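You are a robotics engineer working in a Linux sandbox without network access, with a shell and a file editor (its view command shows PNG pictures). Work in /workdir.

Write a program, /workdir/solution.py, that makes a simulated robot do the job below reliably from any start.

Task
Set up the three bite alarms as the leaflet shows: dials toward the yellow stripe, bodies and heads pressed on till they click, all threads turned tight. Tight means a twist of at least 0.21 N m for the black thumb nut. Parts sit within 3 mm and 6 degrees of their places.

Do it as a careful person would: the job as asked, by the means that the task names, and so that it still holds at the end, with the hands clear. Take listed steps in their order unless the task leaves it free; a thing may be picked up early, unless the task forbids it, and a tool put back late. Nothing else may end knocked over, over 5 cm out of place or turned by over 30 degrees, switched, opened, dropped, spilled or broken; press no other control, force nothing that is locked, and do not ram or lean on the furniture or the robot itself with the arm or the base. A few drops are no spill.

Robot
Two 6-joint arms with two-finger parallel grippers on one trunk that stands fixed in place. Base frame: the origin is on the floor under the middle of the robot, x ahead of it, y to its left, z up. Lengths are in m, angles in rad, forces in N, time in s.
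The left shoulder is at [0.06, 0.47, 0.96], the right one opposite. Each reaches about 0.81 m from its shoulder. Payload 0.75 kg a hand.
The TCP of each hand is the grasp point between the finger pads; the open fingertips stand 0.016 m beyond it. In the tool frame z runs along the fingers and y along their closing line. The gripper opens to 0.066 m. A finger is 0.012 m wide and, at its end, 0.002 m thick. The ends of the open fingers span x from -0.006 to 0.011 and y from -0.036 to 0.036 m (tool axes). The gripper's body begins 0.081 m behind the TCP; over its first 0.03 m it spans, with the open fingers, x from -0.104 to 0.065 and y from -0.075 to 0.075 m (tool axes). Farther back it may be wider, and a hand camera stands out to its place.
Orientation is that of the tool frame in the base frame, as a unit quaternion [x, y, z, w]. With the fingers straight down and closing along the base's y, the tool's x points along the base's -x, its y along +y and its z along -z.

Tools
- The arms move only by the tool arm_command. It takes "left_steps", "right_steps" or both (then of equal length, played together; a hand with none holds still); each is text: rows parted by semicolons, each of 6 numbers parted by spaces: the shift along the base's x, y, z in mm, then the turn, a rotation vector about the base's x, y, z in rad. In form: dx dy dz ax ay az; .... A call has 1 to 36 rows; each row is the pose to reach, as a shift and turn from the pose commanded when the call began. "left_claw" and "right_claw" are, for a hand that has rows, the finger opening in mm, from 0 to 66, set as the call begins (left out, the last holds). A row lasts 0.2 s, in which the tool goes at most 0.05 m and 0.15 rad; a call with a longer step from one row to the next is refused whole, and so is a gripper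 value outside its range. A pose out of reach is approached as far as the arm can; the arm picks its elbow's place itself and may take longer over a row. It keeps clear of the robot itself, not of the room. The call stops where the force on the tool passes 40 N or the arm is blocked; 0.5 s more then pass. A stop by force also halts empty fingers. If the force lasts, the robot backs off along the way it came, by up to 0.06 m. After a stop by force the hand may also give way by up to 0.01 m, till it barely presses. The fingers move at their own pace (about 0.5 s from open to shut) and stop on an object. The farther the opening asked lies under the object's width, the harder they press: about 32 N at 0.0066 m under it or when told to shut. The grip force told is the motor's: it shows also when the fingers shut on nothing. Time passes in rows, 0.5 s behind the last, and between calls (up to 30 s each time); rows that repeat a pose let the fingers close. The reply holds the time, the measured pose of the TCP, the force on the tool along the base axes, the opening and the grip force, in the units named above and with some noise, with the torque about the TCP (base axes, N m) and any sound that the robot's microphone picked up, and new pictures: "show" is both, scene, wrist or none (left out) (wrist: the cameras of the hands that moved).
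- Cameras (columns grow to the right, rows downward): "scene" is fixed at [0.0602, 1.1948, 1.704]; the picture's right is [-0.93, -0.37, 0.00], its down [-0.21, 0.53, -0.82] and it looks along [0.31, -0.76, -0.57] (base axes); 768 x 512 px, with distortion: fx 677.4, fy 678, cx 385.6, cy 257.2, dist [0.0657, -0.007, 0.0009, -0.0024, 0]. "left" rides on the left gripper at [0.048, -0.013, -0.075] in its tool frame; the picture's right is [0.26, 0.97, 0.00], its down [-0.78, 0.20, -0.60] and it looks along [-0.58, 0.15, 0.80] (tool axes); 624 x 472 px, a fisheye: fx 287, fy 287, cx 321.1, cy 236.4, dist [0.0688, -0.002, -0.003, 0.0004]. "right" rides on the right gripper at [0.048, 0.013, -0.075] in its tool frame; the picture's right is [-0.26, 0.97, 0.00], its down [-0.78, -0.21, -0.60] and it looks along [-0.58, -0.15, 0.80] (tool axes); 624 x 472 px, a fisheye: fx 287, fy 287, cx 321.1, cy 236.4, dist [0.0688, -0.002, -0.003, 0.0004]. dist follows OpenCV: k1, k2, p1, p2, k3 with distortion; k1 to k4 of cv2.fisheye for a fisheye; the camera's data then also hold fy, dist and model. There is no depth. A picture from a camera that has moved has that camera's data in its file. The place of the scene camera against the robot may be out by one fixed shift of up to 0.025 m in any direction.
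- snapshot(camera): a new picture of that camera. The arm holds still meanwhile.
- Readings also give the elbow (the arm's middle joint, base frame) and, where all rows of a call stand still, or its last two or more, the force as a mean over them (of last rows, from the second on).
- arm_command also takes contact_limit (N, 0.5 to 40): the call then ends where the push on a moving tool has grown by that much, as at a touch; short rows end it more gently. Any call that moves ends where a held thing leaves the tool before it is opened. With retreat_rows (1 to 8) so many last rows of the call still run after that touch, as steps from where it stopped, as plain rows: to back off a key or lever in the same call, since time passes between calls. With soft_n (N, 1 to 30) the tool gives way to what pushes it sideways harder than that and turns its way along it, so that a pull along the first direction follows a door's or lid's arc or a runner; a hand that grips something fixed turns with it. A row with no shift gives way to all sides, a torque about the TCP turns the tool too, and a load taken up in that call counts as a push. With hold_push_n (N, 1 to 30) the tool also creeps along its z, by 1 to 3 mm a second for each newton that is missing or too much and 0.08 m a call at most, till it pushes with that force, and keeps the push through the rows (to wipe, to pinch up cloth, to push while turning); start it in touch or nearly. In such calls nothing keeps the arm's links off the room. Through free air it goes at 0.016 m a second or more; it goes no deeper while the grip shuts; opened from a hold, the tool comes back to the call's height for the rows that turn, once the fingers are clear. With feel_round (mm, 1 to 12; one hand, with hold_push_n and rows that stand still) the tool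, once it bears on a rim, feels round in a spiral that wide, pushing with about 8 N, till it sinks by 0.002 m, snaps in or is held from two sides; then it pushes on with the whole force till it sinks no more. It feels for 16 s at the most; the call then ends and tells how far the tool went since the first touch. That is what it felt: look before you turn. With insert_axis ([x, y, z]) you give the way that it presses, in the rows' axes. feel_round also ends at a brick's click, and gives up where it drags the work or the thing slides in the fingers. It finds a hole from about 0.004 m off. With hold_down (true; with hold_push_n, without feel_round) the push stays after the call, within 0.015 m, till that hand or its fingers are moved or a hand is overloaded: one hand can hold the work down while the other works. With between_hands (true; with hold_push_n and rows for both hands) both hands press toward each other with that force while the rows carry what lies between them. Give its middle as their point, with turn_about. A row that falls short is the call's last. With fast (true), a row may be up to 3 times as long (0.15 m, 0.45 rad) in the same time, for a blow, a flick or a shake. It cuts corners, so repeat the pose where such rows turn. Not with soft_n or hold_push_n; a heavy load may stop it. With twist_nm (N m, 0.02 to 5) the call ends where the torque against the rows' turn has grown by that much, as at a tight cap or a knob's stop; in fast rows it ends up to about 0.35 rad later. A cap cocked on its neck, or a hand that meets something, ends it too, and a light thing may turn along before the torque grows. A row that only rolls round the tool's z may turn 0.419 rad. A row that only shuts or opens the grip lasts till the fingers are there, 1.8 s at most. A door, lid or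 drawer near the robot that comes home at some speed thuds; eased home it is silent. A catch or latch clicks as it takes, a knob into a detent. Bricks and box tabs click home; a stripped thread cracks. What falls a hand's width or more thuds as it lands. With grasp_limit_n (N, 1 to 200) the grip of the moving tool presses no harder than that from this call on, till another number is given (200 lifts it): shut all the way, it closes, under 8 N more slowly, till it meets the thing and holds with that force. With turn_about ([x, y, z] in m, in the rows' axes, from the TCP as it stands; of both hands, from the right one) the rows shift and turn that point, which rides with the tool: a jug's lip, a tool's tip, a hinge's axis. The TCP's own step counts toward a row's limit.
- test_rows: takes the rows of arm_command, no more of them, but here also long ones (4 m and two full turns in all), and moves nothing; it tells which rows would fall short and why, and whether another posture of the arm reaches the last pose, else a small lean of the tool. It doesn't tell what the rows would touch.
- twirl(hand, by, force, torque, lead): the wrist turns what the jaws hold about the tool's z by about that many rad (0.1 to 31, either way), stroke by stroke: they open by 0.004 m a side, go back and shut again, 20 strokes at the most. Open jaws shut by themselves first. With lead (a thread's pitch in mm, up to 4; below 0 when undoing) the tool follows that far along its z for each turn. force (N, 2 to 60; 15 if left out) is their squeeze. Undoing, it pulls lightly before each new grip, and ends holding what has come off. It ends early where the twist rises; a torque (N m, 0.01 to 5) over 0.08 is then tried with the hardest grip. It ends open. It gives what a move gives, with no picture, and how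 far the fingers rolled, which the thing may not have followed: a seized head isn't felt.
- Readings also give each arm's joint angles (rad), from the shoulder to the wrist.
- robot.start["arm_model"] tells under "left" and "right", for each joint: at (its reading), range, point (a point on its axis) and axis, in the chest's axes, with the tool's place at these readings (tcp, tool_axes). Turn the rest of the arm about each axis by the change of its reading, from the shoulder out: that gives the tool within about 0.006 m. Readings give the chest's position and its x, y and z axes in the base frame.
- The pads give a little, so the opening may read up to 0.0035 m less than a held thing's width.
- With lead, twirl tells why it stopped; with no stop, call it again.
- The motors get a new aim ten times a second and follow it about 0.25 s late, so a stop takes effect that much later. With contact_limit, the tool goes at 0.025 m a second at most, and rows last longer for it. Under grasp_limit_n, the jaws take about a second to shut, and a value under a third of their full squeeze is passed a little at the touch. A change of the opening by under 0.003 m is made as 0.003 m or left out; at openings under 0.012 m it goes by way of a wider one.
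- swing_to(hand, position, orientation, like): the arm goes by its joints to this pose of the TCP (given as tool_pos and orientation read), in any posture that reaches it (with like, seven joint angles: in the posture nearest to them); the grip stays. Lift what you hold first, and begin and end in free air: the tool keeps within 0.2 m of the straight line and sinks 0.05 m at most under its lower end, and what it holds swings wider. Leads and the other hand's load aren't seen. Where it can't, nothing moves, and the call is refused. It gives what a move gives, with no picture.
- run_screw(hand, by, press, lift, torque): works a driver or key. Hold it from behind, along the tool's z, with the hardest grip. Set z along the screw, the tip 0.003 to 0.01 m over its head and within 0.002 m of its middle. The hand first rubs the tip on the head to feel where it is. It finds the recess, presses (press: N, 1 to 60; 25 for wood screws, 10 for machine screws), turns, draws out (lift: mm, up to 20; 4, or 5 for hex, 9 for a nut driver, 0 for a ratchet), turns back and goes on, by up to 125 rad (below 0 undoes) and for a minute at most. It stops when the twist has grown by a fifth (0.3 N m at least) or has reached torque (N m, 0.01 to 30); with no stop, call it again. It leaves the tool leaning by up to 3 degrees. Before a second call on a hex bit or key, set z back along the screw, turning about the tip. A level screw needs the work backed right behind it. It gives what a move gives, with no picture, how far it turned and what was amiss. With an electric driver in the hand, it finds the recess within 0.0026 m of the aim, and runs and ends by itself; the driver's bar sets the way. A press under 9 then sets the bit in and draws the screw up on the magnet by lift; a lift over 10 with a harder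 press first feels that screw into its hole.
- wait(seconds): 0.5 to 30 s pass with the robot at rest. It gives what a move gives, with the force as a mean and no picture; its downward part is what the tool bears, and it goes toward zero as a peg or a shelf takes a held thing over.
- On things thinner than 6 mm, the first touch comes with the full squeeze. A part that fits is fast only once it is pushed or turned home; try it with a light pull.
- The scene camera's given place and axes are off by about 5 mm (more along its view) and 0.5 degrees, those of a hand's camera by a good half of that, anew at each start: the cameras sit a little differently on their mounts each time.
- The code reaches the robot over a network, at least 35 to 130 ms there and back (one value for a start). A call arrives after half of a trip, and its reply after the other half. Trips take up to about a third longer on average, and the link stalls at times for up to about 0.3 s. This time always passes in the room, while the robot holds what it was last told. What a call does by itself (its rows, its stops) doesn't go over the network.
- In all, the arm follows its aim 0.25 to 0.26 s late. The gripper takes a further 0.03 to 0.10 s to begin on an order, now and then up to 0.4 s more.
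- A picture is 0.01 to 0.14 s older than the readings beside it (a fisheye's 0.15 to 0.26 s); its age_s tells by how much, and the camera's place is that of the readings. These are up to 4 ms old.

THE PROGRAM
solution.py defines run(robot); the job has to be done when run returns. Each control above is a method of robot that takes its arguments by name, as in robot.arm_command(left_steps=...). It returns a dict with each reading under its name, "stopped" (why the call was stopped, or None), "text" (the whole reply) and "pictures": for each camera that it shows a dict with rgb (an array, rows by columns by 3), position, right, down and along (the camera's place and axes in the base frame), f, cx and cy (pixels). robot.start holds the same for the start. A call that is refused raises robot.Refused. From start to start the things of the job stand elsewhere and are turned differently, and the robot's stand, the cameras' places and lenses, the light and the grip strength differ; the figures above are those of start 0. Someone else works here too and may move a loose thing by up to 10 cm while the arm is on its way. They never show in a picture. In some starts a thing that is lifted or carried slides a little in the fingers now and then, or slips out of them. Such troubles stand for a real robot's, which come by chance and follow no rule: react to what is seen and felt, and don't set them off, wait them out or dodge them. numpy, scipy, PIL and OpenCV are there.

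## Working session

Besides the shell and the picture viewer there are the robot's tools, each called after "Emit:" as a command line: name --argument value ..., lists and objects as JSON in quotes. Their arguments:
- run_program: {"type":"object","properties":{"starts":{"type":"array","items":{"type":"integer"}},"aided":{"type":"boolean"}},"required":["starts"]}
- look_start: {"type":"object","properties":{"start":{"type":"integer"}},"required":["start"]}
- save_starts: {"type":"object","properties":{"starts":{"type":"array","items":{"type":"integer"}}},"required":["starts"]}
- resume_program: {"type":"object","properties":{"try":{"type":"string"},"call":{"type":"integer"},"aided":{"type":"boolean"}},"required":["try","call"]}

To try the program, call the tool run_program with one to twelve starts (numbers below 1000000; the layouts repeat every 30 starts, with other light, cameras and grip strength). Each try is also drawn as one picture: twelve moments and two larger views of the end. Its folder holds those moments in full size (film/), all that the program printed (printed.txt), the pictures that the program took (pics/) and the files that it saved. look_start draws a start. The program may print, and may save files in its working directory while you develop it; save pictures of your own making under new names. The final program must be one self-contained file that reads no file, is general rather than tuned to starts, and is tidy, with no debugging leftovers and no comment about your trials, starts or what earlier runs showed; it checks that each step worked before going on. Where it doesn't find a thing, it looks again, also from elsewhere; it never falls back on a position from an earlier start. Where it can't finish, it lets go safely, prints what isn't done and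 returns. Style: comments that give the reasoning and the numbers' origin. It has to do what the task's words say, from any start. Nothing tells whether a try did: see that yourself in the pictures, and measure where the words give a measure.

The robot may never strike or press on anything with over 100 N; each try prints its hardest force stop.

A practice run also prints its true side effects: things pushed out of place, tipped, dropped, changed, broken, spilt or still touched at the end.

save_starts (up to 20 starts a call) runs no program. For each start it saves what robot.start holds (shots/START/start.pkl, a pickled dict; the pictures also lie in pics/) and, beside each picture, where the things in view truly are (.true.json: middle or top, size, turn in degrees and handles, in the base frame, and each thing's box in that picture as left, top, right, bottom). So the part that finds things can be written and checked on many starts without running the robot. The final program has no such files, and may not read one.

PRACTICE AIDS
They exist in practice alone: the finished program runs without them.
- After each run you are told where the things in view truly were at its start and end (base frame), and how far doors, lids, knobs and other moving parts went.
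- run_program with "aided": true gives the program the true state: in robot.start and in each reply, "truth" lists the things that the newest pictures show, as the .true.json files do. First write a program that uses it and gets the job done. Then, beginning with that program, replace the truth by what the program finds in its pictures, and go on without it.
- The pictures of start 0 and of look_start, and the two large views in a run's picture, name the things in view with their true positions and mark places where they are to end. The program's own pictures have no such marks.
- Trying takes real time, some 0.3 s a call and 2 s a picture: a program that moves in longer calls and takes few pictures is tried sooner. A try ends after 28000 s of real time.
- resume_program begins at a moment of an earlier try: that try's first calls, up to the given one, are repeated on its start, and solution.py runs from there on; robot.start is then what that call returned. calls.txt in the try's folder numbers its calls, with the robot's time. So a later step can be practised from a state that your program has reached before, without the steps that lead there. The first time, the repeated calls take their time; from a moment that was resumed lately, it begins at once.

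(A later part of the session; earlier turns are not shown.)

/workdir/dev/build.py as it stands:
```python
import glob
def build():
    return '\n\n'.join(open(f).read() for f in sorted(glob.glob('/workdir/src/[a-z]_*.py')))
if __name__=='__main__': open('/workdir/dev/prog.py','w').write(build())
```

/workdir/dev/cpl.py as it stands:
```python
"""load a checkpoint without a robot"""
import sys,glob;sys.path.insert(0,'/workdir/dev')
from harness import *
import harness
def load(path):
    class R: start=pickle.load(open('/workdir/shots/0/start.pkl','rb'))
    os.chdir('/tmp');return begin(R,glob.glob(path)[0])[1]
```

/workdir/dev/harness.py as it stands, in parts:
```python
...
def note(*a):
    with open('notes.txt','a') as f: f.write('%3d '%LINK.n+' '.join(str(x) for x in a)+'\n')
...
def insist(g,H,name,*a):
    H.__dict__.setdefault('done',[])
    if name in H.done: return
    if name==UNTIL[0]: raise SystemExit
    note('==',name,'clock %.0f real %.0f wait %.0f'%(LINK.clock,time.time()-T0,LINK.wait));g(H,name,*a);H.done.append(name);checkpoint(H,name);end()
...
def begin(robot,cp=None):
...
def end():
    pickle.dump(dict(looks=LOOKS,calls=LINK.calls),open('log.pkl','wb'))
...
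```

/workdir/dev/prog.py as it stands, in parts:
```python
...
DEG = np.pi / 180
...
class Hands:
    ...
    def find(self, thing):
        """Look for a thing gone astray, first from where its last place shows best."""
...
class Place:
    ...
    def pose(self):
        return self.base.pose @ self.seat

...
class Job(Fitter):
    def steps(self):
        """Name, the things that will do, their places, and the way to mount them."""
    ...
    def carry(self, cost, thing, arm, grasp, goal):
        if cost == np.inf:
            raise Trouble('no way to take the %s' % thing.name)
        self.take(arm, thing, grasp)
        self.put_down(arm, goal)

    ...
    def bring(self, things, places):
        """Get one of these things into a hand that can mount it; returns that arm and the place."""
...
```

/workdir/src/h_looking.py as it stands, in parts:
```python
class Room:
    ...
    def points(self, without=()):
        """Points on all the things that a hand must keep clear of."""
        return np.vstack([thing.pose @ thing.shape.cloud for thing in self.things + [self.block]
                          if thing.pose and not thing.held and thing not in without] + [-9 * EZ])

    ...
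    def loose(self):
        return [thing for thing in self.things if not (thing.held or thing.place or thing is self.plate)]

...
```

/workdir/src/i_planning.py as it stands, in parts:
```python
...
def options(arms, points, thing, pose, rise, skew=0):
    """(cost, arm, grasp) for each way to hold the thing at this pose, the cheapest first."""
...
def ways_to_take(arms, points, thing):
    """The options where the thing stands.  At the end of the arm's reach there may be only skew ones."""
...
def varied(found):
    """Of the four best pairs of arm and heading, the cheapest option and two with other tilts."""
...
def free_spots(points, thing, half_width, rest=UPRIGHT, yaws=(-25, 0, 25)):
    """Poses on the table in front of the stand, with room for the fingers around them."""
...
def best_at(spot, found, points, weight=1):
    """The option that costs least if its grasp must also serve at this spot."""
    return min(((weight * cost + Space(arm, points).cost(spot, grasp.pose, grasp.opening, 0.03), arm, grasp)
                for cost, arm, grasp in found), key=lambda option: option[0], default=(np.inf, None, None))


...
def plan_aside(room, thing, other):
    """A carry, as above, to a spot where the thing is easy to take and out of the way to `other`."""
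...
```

```bash
cd /workdir; cat src/a_base.py src/f_arm.py src/h_looking.py; cat dev/harness.py
```

```text
import collections
import functools
import itertools
import math

import cv2
import numpy as np
from scipy.spatial import ConvexHull
from scipy.spatial.transform import Rotation

MM = 1e-3
DEG = np.pi / 180
EX, EY, EZ = np.eye(3)


# ---------------------------------------------------------------------------
# Poses
# ---------------------------------------------------------------------------

def turn(vector):
    """Rotation matrix of a rotation vector."""
    return cv2.Rodrigues(np.asarray(vector, float))[0]


def turn_of(matrix):
    """Rotation vector of a rotation matrix."""
    return Rotation.from_matrix(matrix).as_rotvec()


def unit(v):
    return v / (np.linalg.norm(v, axis=-1, keepdims=True) + 1e-12)


def angle_of(step):
    """The turn in a shift and turn, in degrees."""
    return np.linalg.norm(step[3:]) / DEG


def wrap(angle, period=2 * np.pi):
    return (angle + period / 2) % period - period / 2


class Pose:
    """A place p and axes R.  `a @ b` chains poses or carries points."""

    def __init__(self, p=(0, 0, 0), R=np.eye(3)):
        self.p, self.R = np.array(p, float), R

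    def __matmul__(self, other):
        if isinstance(other, Pose):
            return Pose(self.p + self.R @ other.p, self.R @ other.R)
        return np.asarray(other) @ self.R.T + self.p

    def __sub__(self, other):
        """Shift and turn (6 numbers) that lead from `other` to this pose."""
        return np.r_[self.p - other.p, turn_of(self.R @ other.R.T)]

    def __add__(self, step):
        """This pose after a shift (3 numbers) or a shift and turn (6)."""
        step = np.asarray(step, float)
        R = turn(step[3:]) @ self.R if len(step) == 6 else self.R
        return Pose(self.p + step[:3], R)

    @property
    def inv(self):
        return Pose(-self.p @ self.R, self.R.T)

    @property
    def yaw(self):
        return np.arctan2(self.R[1, 0] - self.R[0, 1], self.R[0, 0] + self.R[1, 1])

    @property
    def lean(self):
        return np.arccos(np.clip(self.R[2, 2], -1, 1))


def upright(x, y, z, yaw=0.0):
    return Pose((x, y, z), turn(yaw * EZ))


def spread(shift_mm, turn_deg):
    """Covariance of a pose from its standard deviations."""
    return np.diag(np.r_[np.broadcast_to(shift_mm, 3) * MM,
                         np.broadcast_to(turn_deg, 3) * DEG] ** 2)


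# ---------------------------------------------------------------------------
# One arm: where it truly is, and how to get its soft joints to a pose
# ---------------------------------------------------------------------------

class Trouble(Exception):
    """A step did not work out; the job looks again and goes on from what it sees."""


class Defeat(Exception):
    """Trying again would not help."""


OPEN = 0.066

# Joint stiffness in N m/rad, from the force readings while pressing on the table.
STIFFNESS = np.array([90, 265, 400, 70, 120, 20.])


class Arm:
    """Joint angles q leave out the fixed third reading and turn the same way in both arms.

    `errors` is what the readings miss, learned from the pictures: the joints' offsets (6), the
    sag of shoulder, elbow and wrist (3), shifts of the shoulder (3) and of the fingers (3), and
    a rest (6) that only holds near the posture of the last picture.
    """

    DOUBT = np.r_[0.015, 0.015, 0.015, 0.03, 0.03, 0.07, 0.015, 0.015, 0.015,
                  np.array([4, 4, 12, 3, 3, 3, 1.2, 1.2, 1.2]) * MM, np.full(3, 0.4 * DEG)]

    def __init__(self, robot, name):
        self.robot, self.name = robot, name
        self.side = 1 if name == 'left' else -1
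        self.signs = np.array([-self.side, 1, 1, -self.side, 1, -self.side])
        model = robot.start['arm_model'][name]
        self.shoulder = np.add(robot.start['chest position'], model['point'][1]) - TABLE * EZ
        self.limits = np.delete(model['range'], 2, 0) + (0.01, -0.01)
        self.errors = np.zeros(len(self.DOUBT))
        self.trim = np.zeros(6)   # what this arm's joints trail by beyond `lead`
        self.aim = None           # commanded joints
        self.stopped = self.picture = None   # of the last move
        self.clicks = 0           # heard during this arm's moves
        self.load = None          # the thing in the fingers
        self.grip = None          # its pose in the tool frame
        self.grip_cov = None
        self.goal = None          # the place that it is being mounted in
        self.read(robot.start)
        self.anchor = self.q

    def read(self, reply):
        self.reply = reply
        self.q = np.delete(reply[self.name + '_joint angles'], 2) * self.signs
        self.gap = reply[self.name + '_finger_gap']
        self.twist = reply[self.name + '_moment'][2]
        for line in reply.get('text', '').splitlines():
            self.clicks += line.startswith('heard') and ('snap' in line or 'click' in line)

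    # -- where the tool truly is

    def nearness(self, q):
        """How much of the rest still holds: it fades over about half a radian of joint travel."""
        return math.exp(-np.linalg.norm((q - self.anchor) * (1, 1, 1, 0.5, 0.5, 0.3)) / 0.5)

    @staticmethod
    def bent(q, errors):
        fore = math.sin(q[1] + q[2])
        hand = math.sin(q[1] + q[2] + q[4])
        levers = math.sin(q[1] + CRANK) + fore - 1.5, fore - 0.9, hand - 0.5
        return q + errors[:6] + np.insert(errors[6:9] * levers, (0, 2, 3), 0)

    def tool_at(self, q, errors=None):
        errors = self.errors if errors is None else errors
        tool = linkage(self.bent(q, errors))[0] @ Pose(errors[12:15])
        return tool + (self.shoulder + errors[9:12]) + self.nearness(q) * errors[15:]

    @property
    def tool(self):
        return self.tool_at(self.q)

    @property
    def eye(self):
        return self.tool @ self.mount

    def joints(self, tool):
        """The readings at which the tool is truly at this pose; None if that is out of reach."""
        errors, rest, q = self.errors, np.zeros(6), None
        for _ in range(2):
            true = joints_for((tool + -rest) @ Pose(-errors[12:15]) + -(self.shoulder + errors[9:12]))
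            if true is None:
                return None
            q = 2 * true - self.bent(true - errors[:6], errors) - errors[:6]
            rest = self.nearness(q) * errors[15:]
        return q if (self.limits[:, 0] < q).all() and (q < self.limits[:, 1]).all() else None

    def correct(self, step):
        self.errors = self.errors + step

    def sway(self, point):
        """How the errors shift and turn a point that rides with the tool (6 rows)."""
        tool = self.tool
        held = Pose(tool.inv @ point)
        return np.array([((self.tool_at(self.q, self.errors + 1e-5 * e) @ held) - (tool @ held)) / 1e-5
                         for e in np.eye(len(self.errors))]).T

    # -- moving

    def lead(self, q, ways):
        """How far the aim must be from q for the joints to rest there, coming these ways (-1 to 1).

        Friction and weight in mrad, fitted to moves in free air; the shoulder's grow with reach.
        """
        tool, axes, points = linkage(q)
        sink = -np.cross(axes, tool.p - 0.1 * tool.R[:, 2] - points)[:, 2]
        friction = np.array([2.6, 2.5 + 39 * sink[1], 8.6, 2.6, 3.8, 3.7])
        weight = np.array([0, -1, 20, 0, -3.5, 0]) - np.array([0, 50, 80, 125, 0, 0]) * sink
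        return (friction * ways + weight) * 1e-3 + self.trim

    def swing(self, q):
        """Go to q by the robot's own way.  Only this tells the commanded pose for certain."""
        tool = linkage(q)[0]
        self.read(self.robot.swing_to(
            hand=self.name, position=(tool.p + self.shoulder + TABLE * EZ).tolist(),
            orientation=Rotation.from_matrix(tool.R).as_quat().tolist(),
            like=np.insert(q * self.signs, 2, 0).tolist()))
        self.aim = q

    def send(self, aims, claw=None, show=False, wait=0, rest=2, **options):
        """Stand for `wait` rows, command these joint aims in turn, and stand for `rest` rows."""
        rows, last = [self.aim] * wait, self.aim
        for aim in np.clip(aims, *self.limits.T):
            # Rows stay under the robot's limits of 0.05 m and 0.15 rad; speed also shows as force.
            speeds = [np.linalg.norm((jacobian(q) @ (aim - last)).reshape(2, 3), axis=1) / (0.036, 0.13)
                      for q in np.linspace(last, aim, 5)]
            count = int(max(np.max(speeds), np.abs(aim - last).max() / 0.3)) + 1
            rows += list(np.linspace(last, aim, count + 1)[1:])
            last = aim
        rows += [last] * rest
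        if claw is not None:
            options[self.name + '_claw'] = float(np.clip(claw, 0, OPEN) / MM)
        self.stopped = None
        while rows and not self.stopped:
            batch, rows = rows[:36], rows[36:]
            origin = linkage(self.aim)[0]
            steps = [(linkage(row)[0] - origin) / (MM, MM, MM, 1, 1, 1) for row in batch]
            options[self.name + '_steps'] = ';'.join(' '.join('%.6f' % x for x in step) for step in steps)
            feeling = 'feel_round' in options
            reply = self.robot.arm_command(show='wrist' if show and not rows and not feeling else 'none', **options)
            self.read(reply)
            self.aim, self.stopped, pictures = batch[-1], reply['stopped'], reply['pictures']
            if self.stopped or feeling or 'out of reach' in reply['text']:
                # The robot has changed the commanded pose, and rows count from there.
                self.aim, self.stopped = self.q, None if feeling else self.stopped or 'out of reach'
                self.swing(self.neutral)
                if show:
                    pictures = self.robot.snapshot(camera=self.name)['pictures']
            self.picture = pictures.get(self.name)

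    @property
    def neutral(self):
        """The aim that leaves each joint where it is, in the middle of its friction."""
        return self.q + self.lead(self.q, 0)

    def pressing(self, q, force, ways=0):
        """The aim at which the joints, standing at q, press straight down with this force."""
        levers = -jacobian(q)[2]
        # The joints that bear the push have their friction against it.
        ways = np.where(np.abs(levers) > 0.05, np.sign(levers), ways)
        return q + self.lead(q, ways) + force * levers / STIFFNESS

    def follow(self, path, push=None, slow=1, **options):
        """Lead the joints along a list of angles, `slow` rows or more to each, and end with a push."""
        aims, last, ways = [], self.q, np.zeros(6)
        for q in path:
            # A joint with less than 3 mrad to go is left where it is in its friction.
            now = np.where(np.abs(q - last) > 0.003, np.sign(q - last), ways)
            if (now != ways)[1:3].any():
                # Take up the big joints' friction first, or the small ones would run ahead.
                aims.append(last + self.lead(last, now))
            aims += [between + self.lead(between, now) for between in np.linspace(last, q, slow + 1)[1:]]
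            before, last, ways = last, q, now
        if push is not None:
            aims.append(self.pressing(last, push, ways))
        self.send(aims, **options)
        if push is None and not self.stopped:
            # Every call ends about 5 mrad off at random, so the trim is learned slowly.
            short = np.clip(last - self.q, -0.012, 0.012) * (np.abs(last - before) > 0.003)
            self.trim = np.clip(self.trim + 0.15 * short, -0.015, 0.015)

    def reach(self, tool):
        q = self.joints(tool)
        if q is None:
            raise Trouble('a pose is out of the %s arm\'s reach' % self.name)
        return q

    def go(self, goal, **options):
        """Take the tool straight to a pose, by way of a point every 15 mm."""
        start = self.tool
        way = goal - start
        count = int(max(np.linalg.norm(way[:3]) / 0.015, np.linalg.norm(way[3:]) / 0.1)) + 1
        path = [self.joints(start + way * i / count) for i in range(1, count)] + [self.reach(goal)]
        self.follow([q for q in path if q is not None], **options)

    def set_claw(self, gap, rows=3, **options):
        self.send([self.neutral], claw=gap, rest=rows, **options)
class Room:
    """The arms, the things, and the pictures that keep their places known."""

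    def __init__(self, robot):
        self.robot = robot
        self.arms = [Arm(robot, 'left'), Arm(robot, 'right')]
        post, nut, battery = post_shape(), nut_shape(), battery_shape()
        self.plate = Thing('plate', plate_shape())
        self.bar = Thing('bar', bar_shape())
        self.posts = [Thing('post', post, np.pi / 2) for _ in POSTS_Y]
        self.nuts = [Thing('nut', nut, 0.1) for _ in POSTS_Y]
        self.bodies = {c: Thing(c + ' body', body_shape(c), colour=c) for c in PEGS_Y}
        self.batteries = [Thing('battery', battery, np.pi) for _ in PEGS_Y]
        self.heads = {c: Thing(c + ' head', head_shape(c), np.pi, c) for c in PEGS_Y}
        self.things = [self.plate, self.bar, *self.bodies.values(), *self.heads.values(),
                       *self.posts, *self.batteries, *self.nuts]
        self.block = Thing('block', block_shape())
        square = (0, 90, 180, -90)
        for things, heights, widths in (
                (self.posts, (60, 85), dict.fromkeys(square, 16)),
                ([self.bar], [21], {0: 10.5, 180: 10.5}),   # by its middle peg
                (self.nuts, [12.5], dict.fromkeys(range(-90, 91, 15), 30)),
                (self.bodies.values(), (40, 52), {0: 44, 180: 44}),
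                (self.batteries, [38], dict(zip(square, (26.2, 17.5) * 2))),
                (self.heads.values(), [26], dict(zip(square, (44, 32) * 2)))):
            for thing in things:
                thing.grasps = grasps(heights, widths, range(10, 71, 5))
                thing.rescues = grasps(heights[-1:], widths, range(-170, 181, 10))
        for thing in self.bodies.values():
            thing.rescues += grasps([53], {90: 33, -90: 33}, range(-170, 181, 10))   # above the dials
        for thing in self.posts:
            thing.rests, thing.lift = [Pose(0.006 * EZ)], 0.04   # in the block's holes
            thing.risk = 8   # standing free, it tips at 8 degrees
            thing.length = 0.1
        for thing in self.nuts:
            thing.length = 0.0216
        for thing in (self.plate, self.bar):
            thing.lookalikes = [Pose(slide * MM * EY) for slide in (-36, -24, -12, 12, 24, 36)]
        for thing in [*self.bodies.values(), *self.heads.values(), *self.batteries]:
            thing.lookalikes += [upright(0, 0, 0, yaw) for yaw in np.arange(np.pi / 2, thing.period, np.pi)]
            thing.skews = (-28, -21, -14, -7, 7, 14, 21, 28)
        self.belief = Belief(self.arms, self.things)
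        self.sight = None   # the last picture
        for arm in self.arms:
            self.mount_camera(arm, robot.start['pictures'][arm.name])

    def mount_camera(self, arm, data):
        """Balance the camera's colours on the table, and find its true place from the fingers."""
        r, g, b = np.moveaxis(data['rgb'].astype(float), -1, 0)
        wood = (r > g) & (g > b) & (r - b > 0.25 * r) & (r > 70)
        arm.balance = (WOOD / np.median(data['rgb'][wood], 0)).astype(np.float32)
        axes = Rotation.from_matrix(np.array([data['right'], data['down'], data['along']]).T)
        tool = Pose(arm.reply[arm.name + '_tool_pos'],
                    Rotation.from_quat(arm.reply[arm.name + '_orientation']).as_matrix())
        told = Pose(data['position'], axes.as_matrix()).inv @ tool
        picture, outline = Picture(data, arm.balance), finger_outline(arm.gap)
        tries = [Item(outline, told + depth * MM * EZ, spread(3, 0.3), True) for depth in range(-8, 9, 4)]
        for item in tries:
            fit(picture, [item], reach=18)
        arm.mount = max(tries, key=lambda item: item.match).pose.inv

    def place_block(self):
        """The block shows too little against the table; it lies under the two posts, square to them."""
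        a, b = sorted(self.posts, key=lambda post: post.pose.p[1])
        x, y, _ = b.pose.p - a.pose.p
        self.block.pose = upright(*(a.pose.p + b.pose.p)[:2] / 2, 0, math.atan2(-x, y))
        for post in self.posts:
            post.pose = Pose(post.pose.p, self.block.pose.R)
            self.belief.loosen(post, spread(0.5, 1))

    def points(self, without=()):
        """Points on all the things that a hand must keep clear of."""
        return np.vstack([thing.pose @ thing.shape.cloud for thing in self.things + [self.block]
                          if thing.pose and not thing.held and thing not in without] + [-9 * EZ])

    def finished_stand(self):
        """Points on the stand as it will be with everything mounted."""
        parts = [(self.posts[0], y, 8) for y in POSTS_Y] + [(self.bar, 0, 108)]
        for colour, y in PEGS_Y.items():
            parts += [(self.bodies[colour], y, 122), (self.heads[colour], y, 184)]
        return np.vstack([self.plate.pose @ (thing.shape.cloud + np.array([0, y, z]) * MM)
                          for thing, y, z in parts])

    def loose(self):
        return [thing for thing in self.things if not (thing.held or thing.place or thing is self.plate)]

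    def astray(self):
        """The things whose place is not known."""
        return [thing for thing in self.things
                if not thing.pose or (thing.doubted and thing in self.loose())]

    def see(self, arm, floor=0.0):
        """Take in the picture of the arm's last call, and search it for the things gone astray."""
        sight = self.sight = Sight(self, arm, arm.picture)
        self.belief.moved(arm)
        if arm.load:
            sight.check_load(floor)
        for thing in self.things:
            if thing.pose and not thing.held:
                sight.check(thing)
        sight.search(self.astray())
        if not self.block.pose and all(post.pose for post in self.posts):
            self.place_block()
"""Dev wrapper: counts calls, logs every call and every look, saves checkpoints."""
import pickle, copy, time, io, sys, traceback, os
import numpy as np
import prog
from prog import *
np.set_printoptions(suppress=True,linewidth=200,precision=1)
class Link:
    Refused=Exception
    def __init__(s,robot,n=0): s.r,s.n,s.start,s.calls=robot,n,robot.start,[];s.Refused=getattr(robot,'Refused',Exception);s.wait=0;s.last=robot.start;s.clock=0;s.truth=[];s.known={}
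    def __getattr__(s,name):
        if name.startswith('__'): raise AttributeError(name)
        def call(**k):
            t=time.time();r=getattr(s.r,name)(**k);s.n+=1;s.wait+=time.time()-t
            s.calls.append(dict(n=s.n,name=name,k=k,pics=list(r.get('pictures',{})),r={a:b for a,b in r.items() if a!='pictures'}));s.last=r;s.clock=r.get('clock',s.clock)
            if r.get('truth'): s.truth=r['truth']['things'] if isinstance(r['truth'],dict) else r['truth']
            if 'twist_nm' in k:
                h='left' if 'left_steps' in k else 'right';note('  stroke Mz %.2f gap %.1f'%(r[h+'_moment'][2],r[h+'_finger_gap']*1000),(r['stopped'] or '')[:75])
            elif r['stopped'] and 'sank and bears' not in r['stopped']: note('STOP',r['stopped'][:150])
            if 'out of reach' in r['text']: note('REACH',[l[-110:] for l in r['text'].splitlines() if 'out of reach' in l])
            [note('HEARD',l) for l in r['text'].splitlines() if l.startswith('heard')]
            return r
        return call
    def __reduce__(s): return (type(None),())
LINK=None;LOOKS=[];T0=time.time()
def note(*a):
    with open('notes.txt','a') as f: f.write('%3d '%LINK.n+' '.join(str(x) for x in a)+'\n')
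prog.print=lambda *a:(note('PRINT',*a),print(*a))
def mm(v): return np.r_[v[:3]*1000,np.degrees(v[3:])].round(1)
def force(arm): return np.array(arm.reply.get(arm.name+'_mean force',arm.reply[arm.name+'_ft_force']))
def wrapm(cls,name):
    def deco(f):
        g=getattr(cls,name);setattr(cls,name,lambda *a,**k:f(g,*a,**k));return f
    return deco
def truth(room,t,pose):
    '''the true entry nearest to this estimate'''
    key={'post':'post','bar':'bar','nut':'nut','battery':'battery'}.get(t.name,t.name.replace(' ',' alarm '))
    c=[x for x in LINK.truth if x['name'].endswith(key)];m=pose@t.shape.middle+TABLE*EZ
    x=min(c,key=lambda x:np.linalg.norm(m-x['centre']),default=None)
    return x if x and (t.colour or np.linalg.norm(m-x['centre'])<.04) else None
RISE={'post':.064,'bar':.014,'nut':.0085,'battery':.024,'body':.033,'head':.030}
def true_off(H,arm,place):
    t=arm.load;k=t.name.split()[-1];pose=arm.tool@arm.grip;x=truth(H.room,t,pose)
    if not x: return ''
    b=place.base;y0=.1 if H.room.plate.pose.p[1]>.075 else .05
    if b is H.room.plate: seat=np.array([.59,y0,.74])+place.seat.p
    else:
        bx=truth(H.room,b,b.pose) or LINK.known.get(b)
        if not bx: return ''
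        seat=np.array(bx['centre'])-RISE[b.name.split()[-1]]*EZ+turn(((bx['yaw']+90)*DEG if k=='body' else 0)*EZ)@place.seat.p
    off=np.array(x['centre'])-RISE[k]*EZ-seat;est=pose@(RISE[k]*EZ)-place.pose@(RISE[k]*EZ)
    return 'TRUE %s err %s t%s'%((off*1000).round(),((est-off)*1000).round(),x['tilt'])
@wrapm(Room,'see')
def see(g,room,arm,*a,**k):
    before={t:(t.pose,t.doubted) for t in room.things};grip=arm.grip if arm.load else None
    g(room,arm,*a,**k)
    for t,(p,d) in before.items():
        if t.held or not p: continue
        if p and t.pose and np.linalg.norm(t.pose.p-p.p)>.012: note('  MOVED',t.name,p.p*1000,mm(t.pose-p),'%.2f'%t.match)
        elif t.doubted and not d and not t.place: note('  doubt',t.name,'%.2f'%t.match)
    for t in room.things:
        if t.pose and not t.held and t is not room.plate: LINK.known[t]=truth(room,t,t.pose) or LINK.known.get(t)
    if grip:
        d=(arm.grip@Pose(grip.inv@PINCH))-(grip@Pose(grip.inv@PINCH))
        if np.linalg.norm(d[:3])>.003 or angle_of(d)>4 or arm.load.state!='seen': note('  SLID',mm(d),'gap %.1f'%(arm.gap*1000),arm.load.state,'%.2f'%arm.load.match)
    LOOKS.append(dict(n=LINK.n,truth=LINK.truth,arm=arm.name,eye=arm.eye,tool=arm.tool,mount=arm.mount,gap=arm.gap,balance=arm.balance,q=arm.q,errors=arm.errors.copy(),
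        load=room.things.index(arm.load) if arm.load else None,grip=arm.grip,block=room.block.pose,
        things=[(t.name,t.pose,t.held,t.state,t.match) for t in room.things]))
@wrapm(Fitter,'offset')
def offset(g,H,arm,place):
    off=g(H,arm,place);f=sys._getframe(2);note('  '+f.f_code.co_name,*[f.f_locals['attempt'].__name__] if 'attempt' in f.f_locals else (),mm(off),'F',force(arm),'m%.2f'%arm.load.match,'base',place.base.state,'%.2f'%place.base.match,true_off(H,arm,place));return off
@wrapm(Hands,'take')
def take(g,H,arm,thing,grasp):
    note('take',thing.name,arm.name,grasp.heading,grasp.tilt,grasp.height,(thing.pose.p*1000).round());g(H,arm,thing,grasp)
    note('  took gap %.1f'%(arm.gap*1000),mm(arm.grip-grasp.pose.inv),'m%.2f'%thing.match)
@wrapm(Hands,'put_down')
def put_down(g,H,arm,spot):
    t=arm.load;g(H,arm,spot);note('  put',(spot.p*1000).round(),mm(t.pose-spot),t.state,'%.2f'%t.match)
@wrapm(Fitter,'leave')
def leave(g,H,arm,place,**k):
    t=arm.load
    try: g(H,arm,place,**k)
    finally: note('  left',mm(t.pose-place.pose),t.state,'%.2f'%t.match)
@wrapm(Fitter,'sweep')
def sweep(g,H,arm,nut):
    r=g(H,arm,nut);note('  sweep',r[0].tilt,r[0].heading,r[-1].heading);return r
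@wrapm(Hands,'identify')
def identify(g,H,thing):
    g(H,thing);x=truth(H.room,thing,thing.pose)
    note('FOUND',thing.name,((thing.pose@thing.shape.middle)*1000).round(),'up',thing.pose.R[2].round(2),'z',thing.pose.R[:,2].round(2),'m%.2f'%thing.match,thing.state,thing.doubted,x and (x['centre'],x['yaw'],x['tilt']))
@wrapm(Hands,'look')
def look(g,H,arm,**k):
    g(H,arm,**k);f=sys._getframe(2)
    if f.f_code.co_name=='stroke': n=f.f_locals['nut'];x=truth(H.room,n,n.pose);note('  nut',mm(n.pose-n.place.pose)[:3],n.state,'%.2f'%n.match,*((x['centre'][2],x['yaw']) if x else ()))
UNTIL=[None]
@wrapm(Job,'insist')
def insist(g,H,name,*a):
    H.__dict__.setdefault('done',[])
    if name in H.done: return
    if name==UNTIL[0]: raise SystemExit
    note('==',name,'clock %.0f real %.0f wait %.0f'%(LINK.clock,time.time()-T0,LINK.wait));g(H,name,*a);H.done.append(name);checkpoint(H,name);end()
def checkpoint(job,name):
    keep=[a.reply for a in job.arms];sh=[(t.shape,t.grasps,t.rescues) for t in job.room.things]
    job.room.sight=None
    for a in job.arms: a.picture=None;a.reply={k:v for k,v in a.reply.items() if k!='pictures'}
    for t in job.room.things: t.shape=t.grasps=t.rescues=None
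    pickle.dump((LINK.n,job),open('cp_%03d_%s.pkl'%(LINK.n,name.replace(' ','_')),'wb'))
    for a,r in zip(job.arms,keep): a.reply=r
    for t,x in zip(job.room.things,sh): t.shape,t.grasps,t.rescues=x
def begin(robot,cp=None):
    global LINK
    LINK=Link(robot)
    if not cp: return LINK,Job(LINK)
    LINK.n,job=pickle.load(open(cp,'rb'))
    job.room.robot=LINK;job.__dict__.setdefault('fruitless',0)
    for a in job.arms: a.robot=LINK
    fresh=Room.__new__(Room)
    _m=Room.mount_camera;Room.mount_camera=lambda *a:None
    class R: start=pickle.load(open('/workdir/shots/0/start.pkl','rb'))
    fresh.__init__(R);Room.mount_camera=_m
    for a,b in zip(job.room.things+[job.room.block]+job.arms,fresh.things+[fresh.block]+fresh.arms):
        for k,v in vars(b).items():
            if k in('shape','grasps','rescues') or not hasattr(a,k): setattr(a,k,v)
    return LINK,job
def end():
    pickle.dump(dict(looks=LOOKS,calls=LINK.calls),open('log.pkl','wb'))
def main(robot,cp=None,until=None):
    UNTIL[0]=until;link,job=begin(robot,cp)
    try:
        _J=prog.Job
        def made(robot): prog.Job=_J;return job
        prog.Job=made
        prog.run(link)
    except SystemExit: pass
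    except Exception: note(traceback.format_exc());print(traceback.format_exc()[-400:])
    note('== end clock %.0f real %.0f wait %.0f'%(LINK.clock,time.time()-T0,LINK.wait));end()
```

```bash
cd /workdir; ls runs/027_start27 runs/027_start57; cat runs/027_start27/notes.txt | tail -20; cat /tmp/b27.py; cat /tmp/dryall.sh; nproc; free -g
```

```text
runs/027_start27:
calls.txt
cp_013_survey.pkl
film
film.png
log.pkl
notes.txt
pics
printed.txt
solution.py

runs/027_start57:
calls.txt
cp_013_survey.pkl
film
film.png
log.pkl
notes.txt
pics
printed.txt
solution.py
  9   MOVED nut [ 488.7 -194.3   -0. ] [ -2.3 -20.1  -0.    0.    0.    0.4] 0.90
  9   MOVED nut [ 355.9 -163.1   -0. ] [ -1.9 -18.9   0.   -0.    0.    1.9] 0.87
 13 == far clock 52 real 63 wait 39
 13 Traceback (most recent call last):
  File "/workdir/dev/x10.py", line 10, in skews
    job.insist('far',go)
    ~~~~~~~~~~^^^^^^^^^^
  File "/workdir/dev/harness.py", line 32, in <lambda>
    g=getattr(cls,name);setattr(cls,name,lambda *a,**k:f(g,*a,**k));return f
                                                       ~^^^^^^^^^^
  File "/workdir/dev/harness.py", line 100, in insist
    note('==',name,'clock %.0f real %.0f wait %.0f'%(LINK.clock,time.time()-T0,LINK.wait));g(H,name,*a);H.done.append(name);checkpoint(H,name);end()
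                                                                                           ~^^^^^^^^^^^
  File "/workdir/dev/prog.py", line 2149, in insist
    return action()
  File "/workdir/dev/x10.py", line 9, in go
    job.find(far);c=plan_aside(room,far,room.bar);note('skew',round((c[3].approach@c[3].pose.inv).yaw/DEG),'cost %.1f'%c[0]);job.carry(*c)
                                                                     ^^^^^^^^^^^^^
AttributeError: 'NoneType' object has no attribute 'approach'

import sys;sys.path.insert(0,'/workdir/dev')
from cpl import *
J=load('/workdir/runs/026_start27/cp_430*');R=J.room
t=[b for b in R.batteries if not b.place][0];p=t.pose
for dx in (-11,-5,0,5,10):
  t.pose=p+dx*MM*EX
  print(dx,[(round(float(c),1),g.heading,g.tilt,round((g.approach@g.pose.inv).yaw/DEG)) for c,a,g in ways_to_take(R.arms,R.points([t]),t)][:8])
cd /workdir
for n in "$@"; do echo "$n $(D=$n python dev/dry.py $n 2>&1 | tail -3 | cut -c1-150 | tr '\n' '|') puts $(grep -c '  put' /tmp/dry$n/notes.txt) early: $(sed -n '/== making/,/== left post/p' /tmp/dry$n/notes.txt | grep ' take ' | cut -c10-60 | tr '\n' '|')"; done
2
               total        used        free      shared  buff/cache   available
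Mem:               3           0           3           0           0           3
Swap:              0           0           0
```

```bash
cd /workdir; cat src/g_room.py
```

```text
# ---------------------------------------------------------------------------
# The room: what is where, kept up to date from every picture
# ---------------------------------------------------------------------------

# A thing on the table is free along it; the table holds its height and lean.
def standing(shift_mm, turn_deg):
    return spread((shift_mm, shift_mm, 0.2), (0.2, 0.2, turn_deg))


# One that has fallen may also lean on the plate's edge or on a dial.
FALLEN = spread((0, 0, 3), (4, 4, 0))
# Between the pads a thing can slide and swing, but hardly move along their closing line.
BETWEEN_PADS = spread((1.5, 0.7, 1.5), (1, 2, 1))
PINCH = np.array([3, 0, 10]) * MM   # where the fingertips bear, in the tool frame
UPRIGHT = Pose()


class Thing:
    def __init__(self, name, shape, period=2 * np.pi, colour=None):
        self.name, self.shape, self.colour = name, shape, colour
        self.period = period   # the turn about its z after which it looks the same
        self.pose = None       # None while not found
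        self.rests = [UPRIGHT]   # how it may stand on the table
        self.lookalikes = [Pose()]   # shifts and turns after which many of its edges still fit
        self.length = None     # of the part that is the same end for end, if there is one
        self.sightings = 0
        self.grasps, self.lift = [], 0.03   # ways to take it, and how far it then goes straight up
        self.rescues = []      # ways to take it when it has fallen over
        self.skews = ()        # degrees by which the fingers may turn it as they shut
        self.misses = collections.Counter()   # failed tries by arm and heading
        self.risk = 3          # the planner's cost for putting it down on the way
        self.held = False
        self.place = None      # where it has been mounted
        self.state = None      # what the last picture told: 'seen', 'missed' or None (not in view)
        self.doubted = False   # whether a good view has missed it since it was last seen
        self.match = 0.0

    def correct(self, step):
        if self.pose:
            self.pose = self.pose + step

    def tumble(self):
        """From now on it may lie any way up."""
        self.rests = self.shape.rests()

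    @property
    def tumbled(self):
        return len(self.rests) > 1

    def play(self, shift_mm, turn_deg):
        return standing(shift_mm, turn_deg) + FALLEN * self.tumbled

    def settled(self, pose):
        """The nearest pose in which it rests on the table."""
        rest = max(self.rests, key=lambda rest: rest.R[2] @ pose.R[2])
        return upright(*pose.p[:2], 0, (pose @ rest.inv).yaw) @ rest


class Belief:
    """One covariance over the arms' errors and the things' poses (a Kalman filter).

    Because they share it, a picture ties the hand to the things in it to a fraction of a
    millimetre, though neither is known that well in the room.
    """

    def __init__(self, arms, things):
        sizes = [len(Arm.DOUBT)] * len(arms) + [6] * len(things)
        ends = np.cumsum(sizes)
        self.slots = {owner: slice(end - size, end)
                      for owner, size, end in zip(arms + things, sizes, ends)}
        self.cov = np.zeros((ends[-1], ends[-1]))
        for arm in arms:
            self.assume(arm, np.diag(Arm.DOUBT ** 2))

    def assume(self, owner, cov):
        slot = self.slots[owner]
        self.cov[slot, :] = self.cov[:, slot] = 0
        self.cov[slot, slot] = cov

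    def loosen(self, owner, cov):
        self.cov[self.slots[owner], self.slots[owner]] += cov

    def tie(self, thing, base, play):
        """From now on the thing goes with its base, but for some play."""
        lever = np.eye(6)
        lever[:3, 3:] = np.cross(np.eye(3), thing.pose.p - base.pose.p).T
        slot, rows = self.slots[thing], lever @ self.cov[self.slots[base]]
        self.cov[slot, :], self.cov[:, slot] = rows, rows.T
        self.cov[slot, slot] = rows[:, self.slots[base]] @ lever.T + play

    def moved(self, arm):
        """Fade the arm's rest error with its way since the last picture."""
        # Even a short way leaves a little doubt: the readings come in steps of 1.5 mrad.
        keep = min(arm.nearness(arm.q), 0.95)
        rest = slice(self.slots[arm].stop - 6, self.slots[arm].stop)
        self.cov[rest, :] *= keep
        self.cov[:, rest] *= keep
        self.cov[rest, rest] += (1 - keep ** 2) * np.diag(Arm.DOUBT[-6:] ** 2)
        arm.errors[-6:] *= keep
        arm.anchor = arm.q

    def view(self, arm, thing, pose):
        """How the state moves the thing against the arm's camera, and the doubt that follows."""
        H = np.zeros((6, len(self.cov)))
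        H[:, self.slots[arm]] = -arm.sway(pose.p)
        H[:, self.slots[thing]] = np.eye(6)
        # The shapes and the lens are good to about 0.3 mm and 0.3 degrees.
        return H, H @ self.cov @ H.T + spread(0.3, 0.3)

    def update(self, H, before, after, step):
        """Take over a fit that moved the thing by `step` and shrank its doubt."""
        gain = self.cov @ H.T @ np.linalg.inv(before)
        self.cov -= gain @ (before - after) @ gain.T
        self.cov = (self.cov + self.cov.T) / 2
        for owner, slot in self.slots.items():
            owner.correct(gain[slot] @ step)


class Sight:
    """One picture of an arm's camera, and the work of telling what it shows."""

    def __init__(self, room, arm, data):
        self.room, self.arm = room, arm
        self.picture, self.eye = Picture(data, arm.balance), arm.eye
        self.hand = [Item(fingers(round(arm.gap / MM)), arm.mount.inv, rides=True, measured=False)]

    def screens(self, but=None):
        """All that may hide something."""
        items = [Item(thing.shape, thing.pose, measured=False) for thing in self.room.things + [self.room.block]
                 if thing.pose and thing is not but and not thing.held]
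        if self.arm.load not in (None, but):
            items.append(Item(self.arm.load.shape, self.arm.mount.inv @ self.arm.grip, None, True, False))
        return self.hand + items

    def reach(self, point, cov):
        """Three times the doubt about a point, in pixels."""
        distance = np.linalg.norm(point - self.eye.p)
        doubt = np.sqrt(np.linalg.eigvalsh(cov[:3, :3])[-1])
        return int(np.clip(3 * doubt / distance * self.picture.focal[0], 6, 24))

    def try_pose(self, thing, pose, cov, reach):
        item = Item(thing.shape, pose, cov.copy())
        fit(self.picture, [item] + self.screens(thing), self.eye, reach=reach)
        return item

    def check(self, thing, again=True):
        """Refine a known thing's pose, or note that it is not where it should be."""
        belief, thing.state = self.room.belief, None
        middle = self.eye.inv @ (thing.pose @ thing.shape.middle)
        # Beyond 0.45 m a millimetre is less than two thirds of a pixel.
        if middle[2] < -thing.shape.radius or np.linalg.norm(middle) > 0.45:
            return
        H, cov = belief.view(self.arm, thing, thing.pose)
        reach = self.reach(thing.pose.p, cov)
        item = first = self.try_pose(thing, thing.pose, cov, reach)
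        if item.seen < 10:
            return
        if again and not thing.place and (thing.sightings < 3 or reach > 10 or item.match < 0.6):
            item = self.second_opinion(thing, item, cov)
        step = item.pose - thing.pose
        thing.match = item.match
        surprise = step @ np.linalg.solve(cov, step)
        if item.match > 0.55 and surprise > 30 and again:
            # Plainly there, but not quite where it was: it or the arm has given way.
            if item is not first:
                thing.pose, thing.sightings = thing.settled(item.pose), 0
            belief.loosen(thing, standing(1, 1) if thing.place else thing.play(4, 3))
            belief.loosen(self.arm, np.diag(Arm.DOUBT ** 2 * (np.arange(21) > 14)) * 4)
            self.check(thing, False)
        elif item.match > 0.45 and surprise < 40:
            thing.state, thing.doubted = 'seen', False
            thing.sightings += item.seen > 20
            belief.update(H, cov, item.cov, step)
            self.eye = self.arm.eye
            if thing.colour and thing.period > np.pi and self.dials_behind(thing, thing.pose):
                thing.pose = thing.pose @ upright(0, 0, 0, np.pi)
        else:
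            thing.state = 'missed'
            thing.doubted |= item.seen > 20 and item.match < 0.3

    def second_opinion(self, thing, item, cov):
        """A fit can lock on a pose that only looks alike; take another if it matches clearly better."""
        poses = [thing.pose @ other for other in thing.lookalikes]
        rivals = [self.try_pose(thing, pose, cov + standing(3, 5), 10) for pose in poses]
        best = max(rivals, key=lambda rival: rival.match * (rival.seen > 0.7 * item.seen), default=item)
        return self.try_pose(thing, best.pose, cov, 6) if best.match > item.match + 0.06 else item

    def dials_behind(self, body, pose):
        """A body's outline is the same from behind; only the dark panel tells its front."""
        eye = self.eye
        for face in (-1, 1):
            points = pose @ (cuboid([16.5 * face], (-9, 0, 9), (15, 25, 35, 48)) * MM)
            clear = unit(eye.p - points) @ pose.R[:, 0] * face > 0.3
            pixels = self.picture.project(eye.inv @ points)
            clear &= self.picture.shows(pixels)
            for item in self.screens(body):
                into = (eye @ item.in_camera(eye)).inv
                clear &= ~item.shape.hides(into @ eye.p, into @ points)
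            if clear.sum() >= 5:
                painted = likeness(self.picture.at(pixels[clear][None]))[..., PAINTS.index(body.colour)]
                return painted.mean() > 0.75 if face < 0 else painted.mean() < 0.25
        return False

    def check_load(self, floor):
        """Refine how the held thing sits in the fingers.  It may have slid down as far as `floor`."""
        arm, thing = self.arm, self.arm.load
        turned = np.kron(np.eye(2), arm.mount.R.T)

        def fitted(grip, cov):
            item = Item(thing.shape, arm.mount.inv @ grip, turned @ cov @ turned.T, True)
            fit(self.picture, [item] + self.screens(thing), self.eye, reach=12)
            return item

        item = first = fitted(arm.grip, arm.grip_cov)
        fall = max(((arm.tool @ arm.grip) @ thing.shape.cloud)[:, 2].min() - floor, 0)
        usual = max(thing.match, 0.6)
        if fall > 0.008 or item.match < 0.8 * usual:
            like, hidden = likeness(self.picture.rgb), self.cover(self.hand)
            layers = [(np.where(hidden, 0, like[..., paints].max(-1) - 0.5), corners)
                      for paints, corners in thing.shape.blobs]
            area = self.mask(first.pose @ corners for _, corners in layers).sum() + 2000

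            def worth(rival):
                """Upright edges fit anywhere along a slide: level ones and the paint covered count apart."""
                paint = sum(layer[self.mask([rival.pose @ corners])].sum() for layer, corners in layers)
                return ((rival.match + rival.rungs) / 2 + 3.5 * max(paint, 0) / area
                        - 0.008 * angle_of(rival.pose - first.pose) - 9 * (rival.seen < 10))

            down = unit(-arm.tool.R[2] * (1, 0, 1))
            slides = np.arange(-0.012, min(fall, 0.04) + 0.003, 0.004)
            best = max((fitted(arm.grip + down * slide, BETWEEN_PADS) for slide in slides), key=worth)
            if best.match < 0.85 * usual:
                swings = [Pose(PINCH, about_y(swing * DEG)) @ Pose(-PINCH) for swing in (-24, -16, -8, 8, 16, 24)]
                best = max([best] + [fitted(swing @ arm.mount @ best.pose, BETWEEN_PADS) for swing in swings], key=worth)
            item = best if worth(best) > worth(first) + 0.1 else first
        thing.match = item.match
        thing.state = 'seen' if item.seen > 10 and item.match > 0.3 else 'missed'
        if thing.state == 'seen':
            arm.grip, arm.grip_cov = arm.mount @ item.pose, turned.T @ item.cov @ turned

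    # -- finding things anew

    def mask(self, solids):
        """The pixels that these convex solids take, given by their corners in the camera's frame."""
        mask = np.zeros(self.picture.rgb.shape[:2], np.uint8)
        for corners in solids:
            # Straight edges bend in a fisheye picture, so cut each solid into many points.
            mix = np.linspace(0, 1, 5)[:, None, None, None]
            points = (corners[:8, None] * mix + corners[None] * (1 - mix)).reshape(-1, 3)
            points = points[points[:, 2] > 0.005]
            if len(points):
                outline = cv2.convexHull((16 * self.picture.project(points)).round().astype(np.int32))
                cv2.fillConvexPoly(mask, outline, 1, shift=4)
        return mask > 0

    def cover(self, items):
        """The pixels that these items take, and those next to them."""
        mask = self.mask(item.in_camera(self.eye) @ corners for item in items for corners in item.shape.corners)
        return cv2.dilate(mask.astype(np.uint8), np.ones((3, 3))) > 0

    def on_level(self, pixel, height):
        eye = self.eye
        ray = eye.R @ self.picture.rays(np.array([pixel]))[0]
        return eye.p + ray * (height - eye.p[2]) / min(ray[2], -1e-3)

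    def probes(self, shape, pose):
        """Pixels that should (weight above 0) and should not (below 0) have the shape's paints."""
        found = []
        for paints, corners in shape.blobs:
            corners = (self.eye.inv @ pose) @ corners
            pixels = self.picture.project(corners).astype(np.float32)
            hull = cv2.convexHull(pixels, returnPoints=False)[:, 0]
            hull = np.r_[hull, hull[0]]
            way = np.r_[0, np.cumsum(np.linalg.norm(np.diff(pixels[hull], axis=0), axis=1))]
            # Straight edges bend in a fisheye picture, so the probes are spread out in space.
            points = np.stack([np.interp(np.linspace(0, way[-1], 24, endpoint=False), way, c)
                               for c in corners[hull].T], 1)
            rim, core = np.split(self.picture.project(np.r_[points, (points + points.mean(0)) / 2]), 2)
            out = unit(np.roll(rim, -1, 0) - np.roll(rim, 1, 0))[:, ::-1] * (1, -1)
            share = 1 / 24 / len(shape.blobs)
            found += [(paints, np.r_[rim - 2 * out, core], share / 2),
                      (paints[:1], rim + 2.5 * out, -share)]
        return found

    def guesses(self, thing, rest, layer, pixel, size):
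        """Poses on the table that explain a blob, with their scores (1 at best)."""
        shape = thing.shape
        span = np.arange(-size, size + 1, 2)
        shifts = np.stack(np.meshgrid(span, span), -1).reshape(-1, 2)
        anchor = rest @ shape.blobs[0][1].mean(0)
        period = thing.period if abs(rest.R[2, 2]) > 0.5 else 2 * np.pi
        # Steps of yaw that move the shape's far end by 5 mm.
        for yaw in np.arange(0, period, 0.005 / np.linalg.norm((rest.R @ (shape.high - shape.middle))[:2])):
            def placed(where):
                return Pose(self.on_level(where, anchor[2]) - about_z(yaw) @ anchor, about_z(yaw)) @ rest

            votes = 0
            for paints, pixels, weight in self.probes(shape, placed(pixel)):
                cells = np.clip(pixels.round().astype(int) + shifts[:, None], 0,
                                np.array(self.picture.rgb.shape[1::-1]) - 1)
                votes += weight * layer(paints)[cells[..., 1], cells[..., 0]].sum(1)
            yield votes.max(), placed(pixel + shifts[votes.argmax()])

    def blobs(self, thing, layer):
        """Middle and size (px) of the blobs on the table that might be a piece of this thing."""
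        paints, corners = thing.shape.blobs[0]
        mask = cv2.morphologyEx((layer(paints[:1]) > 0.5).astype(np.uint8), cv2.MORPH_OPEN,
                                np.ones((3, 3)))
        _, _, stats, middles = cv2.connectedComponentsWithStats(mask)
        sides = np.sort(np.ptp(corners, axis=0))
        for (_, _, width, height, area), pixel in zip(stats[1:], middles[1:]):
            point = self.on_level(pixel, np.mean([(rest @ corners)[:, 2] for rest in thing.rests]))
            scale = self.picture.focal[0] / np.linalg.norm(point - self.eye.p)
            # Someone may have moved it by 10 cm, and a dropped thing may bounce a little farther.
            near = not thing.pose or np.linalg.norm((point - thing.pose.p)[:2]) < 0.13 + thing.shape.radius
            if near and within_reach(point) and 0.15 < area / (sides[1] * sides[2] * scale ** 2) < 5:
                yield pixel, int(min(max(width, height, sides[2] * scale) / 2, 28))

    def search(self, wanted, witness=None):
        """Look for these things among the blobs that no other thing explains.

        With a second picture as a witness, a guess need not show as well, but must fit both.
        """
        if not wanted:
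            return
        like = likeness(self.picture.rgb)
        like[~self.picture.shows(np.indices(like.shape[:2]).T[..., ::-1].swapaxes(0, 1))] = 0
        while wanted:
            taken = self.cover(self.hand + [Item(thing.shape, thing.pose) for thing in self.room.things
                                            if thing.state == 'seen' and thing.shape.radius < 0.1])
            layer = functools.lru_cache(None)(lambda paints: like[..., paints].max(-1) * ~taken)
            finds = []
            for thing in {thing.pose or thing.shape: thing for thing in wanted[::-1]}.values():
                for (pixel, size), rest in itertools.product(self.blobs(thing, layer), thing.rests):
                    ranked = sorted(self.guesses(thing, rest, layer, pixel, size), key=lambda g: -g[0])
                    for score, pose in ranked[:4]:
                        score += 0.2 * bool(witness)
                        if score > 0.6:
                            finds.append((self.weigh(thing, pose, score, witness), thing, pose, tuple(pixel)))
            finds = sorted((find for find in finds if find[0] > 0), key=lambda find: -find[0])
            accepted, spent = [], []
            for _, thing, pose, blob in finds:
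                twins = [other for other in wanted if other.shape is thing.shape]
                # One blob shows one thing; what else it holds is left for the next round.
                if twins and blob not in spent and not self.collides(thing, pose, wanted):
                    # Of equal things, take the one that was last seen nearest to here.
                    twin = min(twins, key=lambda twin: np.linalg.norm(twin.pose.p - pose.p) if twin.pose else 0.04)
                    if self.accept(twin, pose):
                        accepted, spent = accepted + [twin], spent + [blob]
                        wanted = [other for other in wanted if other is not twin]
            if not accepted:
                return

    def collides(self, thing, pose, but):
        """Whether the thing, at this pose, would have its middle in or right by another."""
        middle = pose @ thing.shape.middle[None]
        return any(other.shape.distance(other.pose.inv @ middle) < 0.005
                   for other in self.room.things + [self.room.block]
                   if other.pose and not other.held and other not in but)

    def weigh(self, thing, pose, score, witness):
        """Fit a guess's edges; its worth is 0 unless both edges and paints agree."""
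        sway = self.arm.sway(pose.p)
        slot = self.room.belief.slots[self.arm]
        item = self.try_pose(thing, pose, sway @ self.room.belief.cov[slot, slot] @ sway.T
                             + thing.play(10, 10), 6)
        if item.match * score < thing.shape.merit or item.seen < 12:
            return 0
        items = [item, witness.try_pose(thing, item.pose, spread(2, 1.5), 8)] if witness else [item]
        return score * sum(item.seen * (item.match - 0.3) for item in items)

    def which_end(self, thing, witness):
        """Which way round a fallen post or nut lies; only its stud or its boss tells."""
        def worth(pose):
            first = self.try_pose(thing, pose, thing.play(5, 5), 8)
            items = first, witness.try_pose(thing, first.pose, spread(2, 1.5), 8)
            # A wrong guess often fits as well, but some millimetres into the table or over it.
            return sum(item.seen * (item.match - 0.3) - ((item.pose - pose)[2] / 0.002) ** 2 for item in items)

        flipped = thing.pose @ Pose(thing.length * EZ, turn(np.pi * EX))
        return max(thing.settled(thing.pose), thing.settled(flipped), key=worth)

    def accept(self, thing, pose):
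        if thing.shape.radius < 0.1 and pose.lean < 0.1:
            # Of two ways round that look alike, take the one that faces the robot.
            pose = upright(*pose.p, wrap(pose.yaw, np.pi))
        before, thing.pose, thing.sightings = thing.pose, pose, 0
        self.room.belief.assume(thing, thing.play(20, 10))
        self.check(thing)
        if thing.state != 'seen':
            thing.pose, thing.doubted = before, True
        return thing.state == 'seen'


def within_reach(point):
    """On the part of the table that an arm can work on."""
    return point[0] > 0.2 and math.hypot(point[0] - 0.06, abs(point[1]) - 0.47) < 0.78
```

```bash
cd /workdir; cat > /tmp/c27.py <<'E'
import sys;sys.path.insert(0,'/workdir/dev')
from cpl import *
J=load('/workdir/runs/027_start27/cp_013*');R=J.room
for t in R.things: print(t.name,(t.pose.p*1000).round(),round(t.pose.yaw/DEG))
far=max(R.batteries,key=lambda t:t.pose.p[0])
def show(name,pts):
    print(name,[(round(float(c),1),g.heading,g.tilt,round((g.approach@g.pose.inv).yaw/DEG)) for c,a,g in ways_to_take(R.arms,pts,far)][:6])
show('all',R.points([far]))
show('no loose',R.points(R.loose()))
for o in R.loose():
    if o is not far and np.linalg.norm(o.pose.p-far.pose.p)<.25: show('only '+o.name,R.points([x for x in R.loose() if x is not o]))
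E
OMP_NUM_THREADS=1 python /tmp/c27.py
```

```text
plate [599.  60.  -0.] 1
bar [449.  42.   0.] 18
red body [513. 381.  -0.] -16
green body [347. 343.  -0.] 10
blue body [593. 223.  -0.] -8
red head [544. 518.  -0.] -29
green head [473. 285.  -0.] -24
blue head [582. 358.   0.] 13
post [ 619. -295.    6.] 2
post [ 619. -231.    6.] 1
battery [ 425. -283.    0.] -31
battery [ 574. -328.    0.] 23
battery [ 751. -276.    0.] -39
nut [ 489. -211.   -0.] -1
nut [ 357. -178.    0.] 3
all []
no loose [(10.7, 90, 55, -14), (11.7, 90, 50, -21), (12.3, 90, 55, -21), (13.5, 90, 45, -28), (14.8, 90, 50, -14), (14.9, 90, 55, -7)]
only post []
only post [(10.7, 90, 55, -14), (11.7, 90, 50, -21), (12.3, 90, 55, -21), (14.8, 90, 45, -28), (14.8, 90, 50, -14), (14.9, 90, 55, -7)]
only battery [(10.7, 90, 55, -14), (11.7, 90, 50, -21), (12.3, 90, 55, -21), (13.5, 90, 45, -28), (14.8, 90, 50, -14), (14.9, 90, 55, -7)]
```

```bash
cd /workdir; cat > dev/x10.py <<'E'
"""far battery, and forced skews"""
from harness import *
import harness
def skews(robot):
    link,job=begin(robot);room=job.room;job.insist('survey',job.survey)
    try:
        for name, things, places, fasten in list(job.steps())[:2]:
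            job.insist(name, lambda: fasten(*job.bring(things, places)))
        far=max(room.batteries,key=lambda t:t.pose.p[0])
        def go():
            job.find(far);c=plan_aside(room,far,room.bar)
            if c[3]: note('skew',round((c[3].approach@c[3].pose.inv).yaw/DEG),'cost %.1f'%c[0])
            job.carry(*c)
        job.insist('far',go)
        for i,(t,skew) in enumerate([(far,28),(far,-21),(room.heads['green'],21)]):
            def go():
                job.find(t);pts=room.points([t]);takes=varied(options(room.arms,pts,t,t.pose,t.lift,skew))
                c=min(((*best_at(s,takes,pts),s) for s in free_spots(pts,t,.425)),key=lambda c:c[0]);note('skew',skew);job.carry(c[0],t,*c[1:])
            job.insist('skew %d'%i,go)
    except Exception: note(traceback.format_exc());print(traceback.format_exc()[-400:])
    end()
E
python dev/build.py; cat solution.py
```

```text
import sys;sys.path.insert(0,'/workdir/dev')
from x10 import skews
def run(robot): skews(robot)
```

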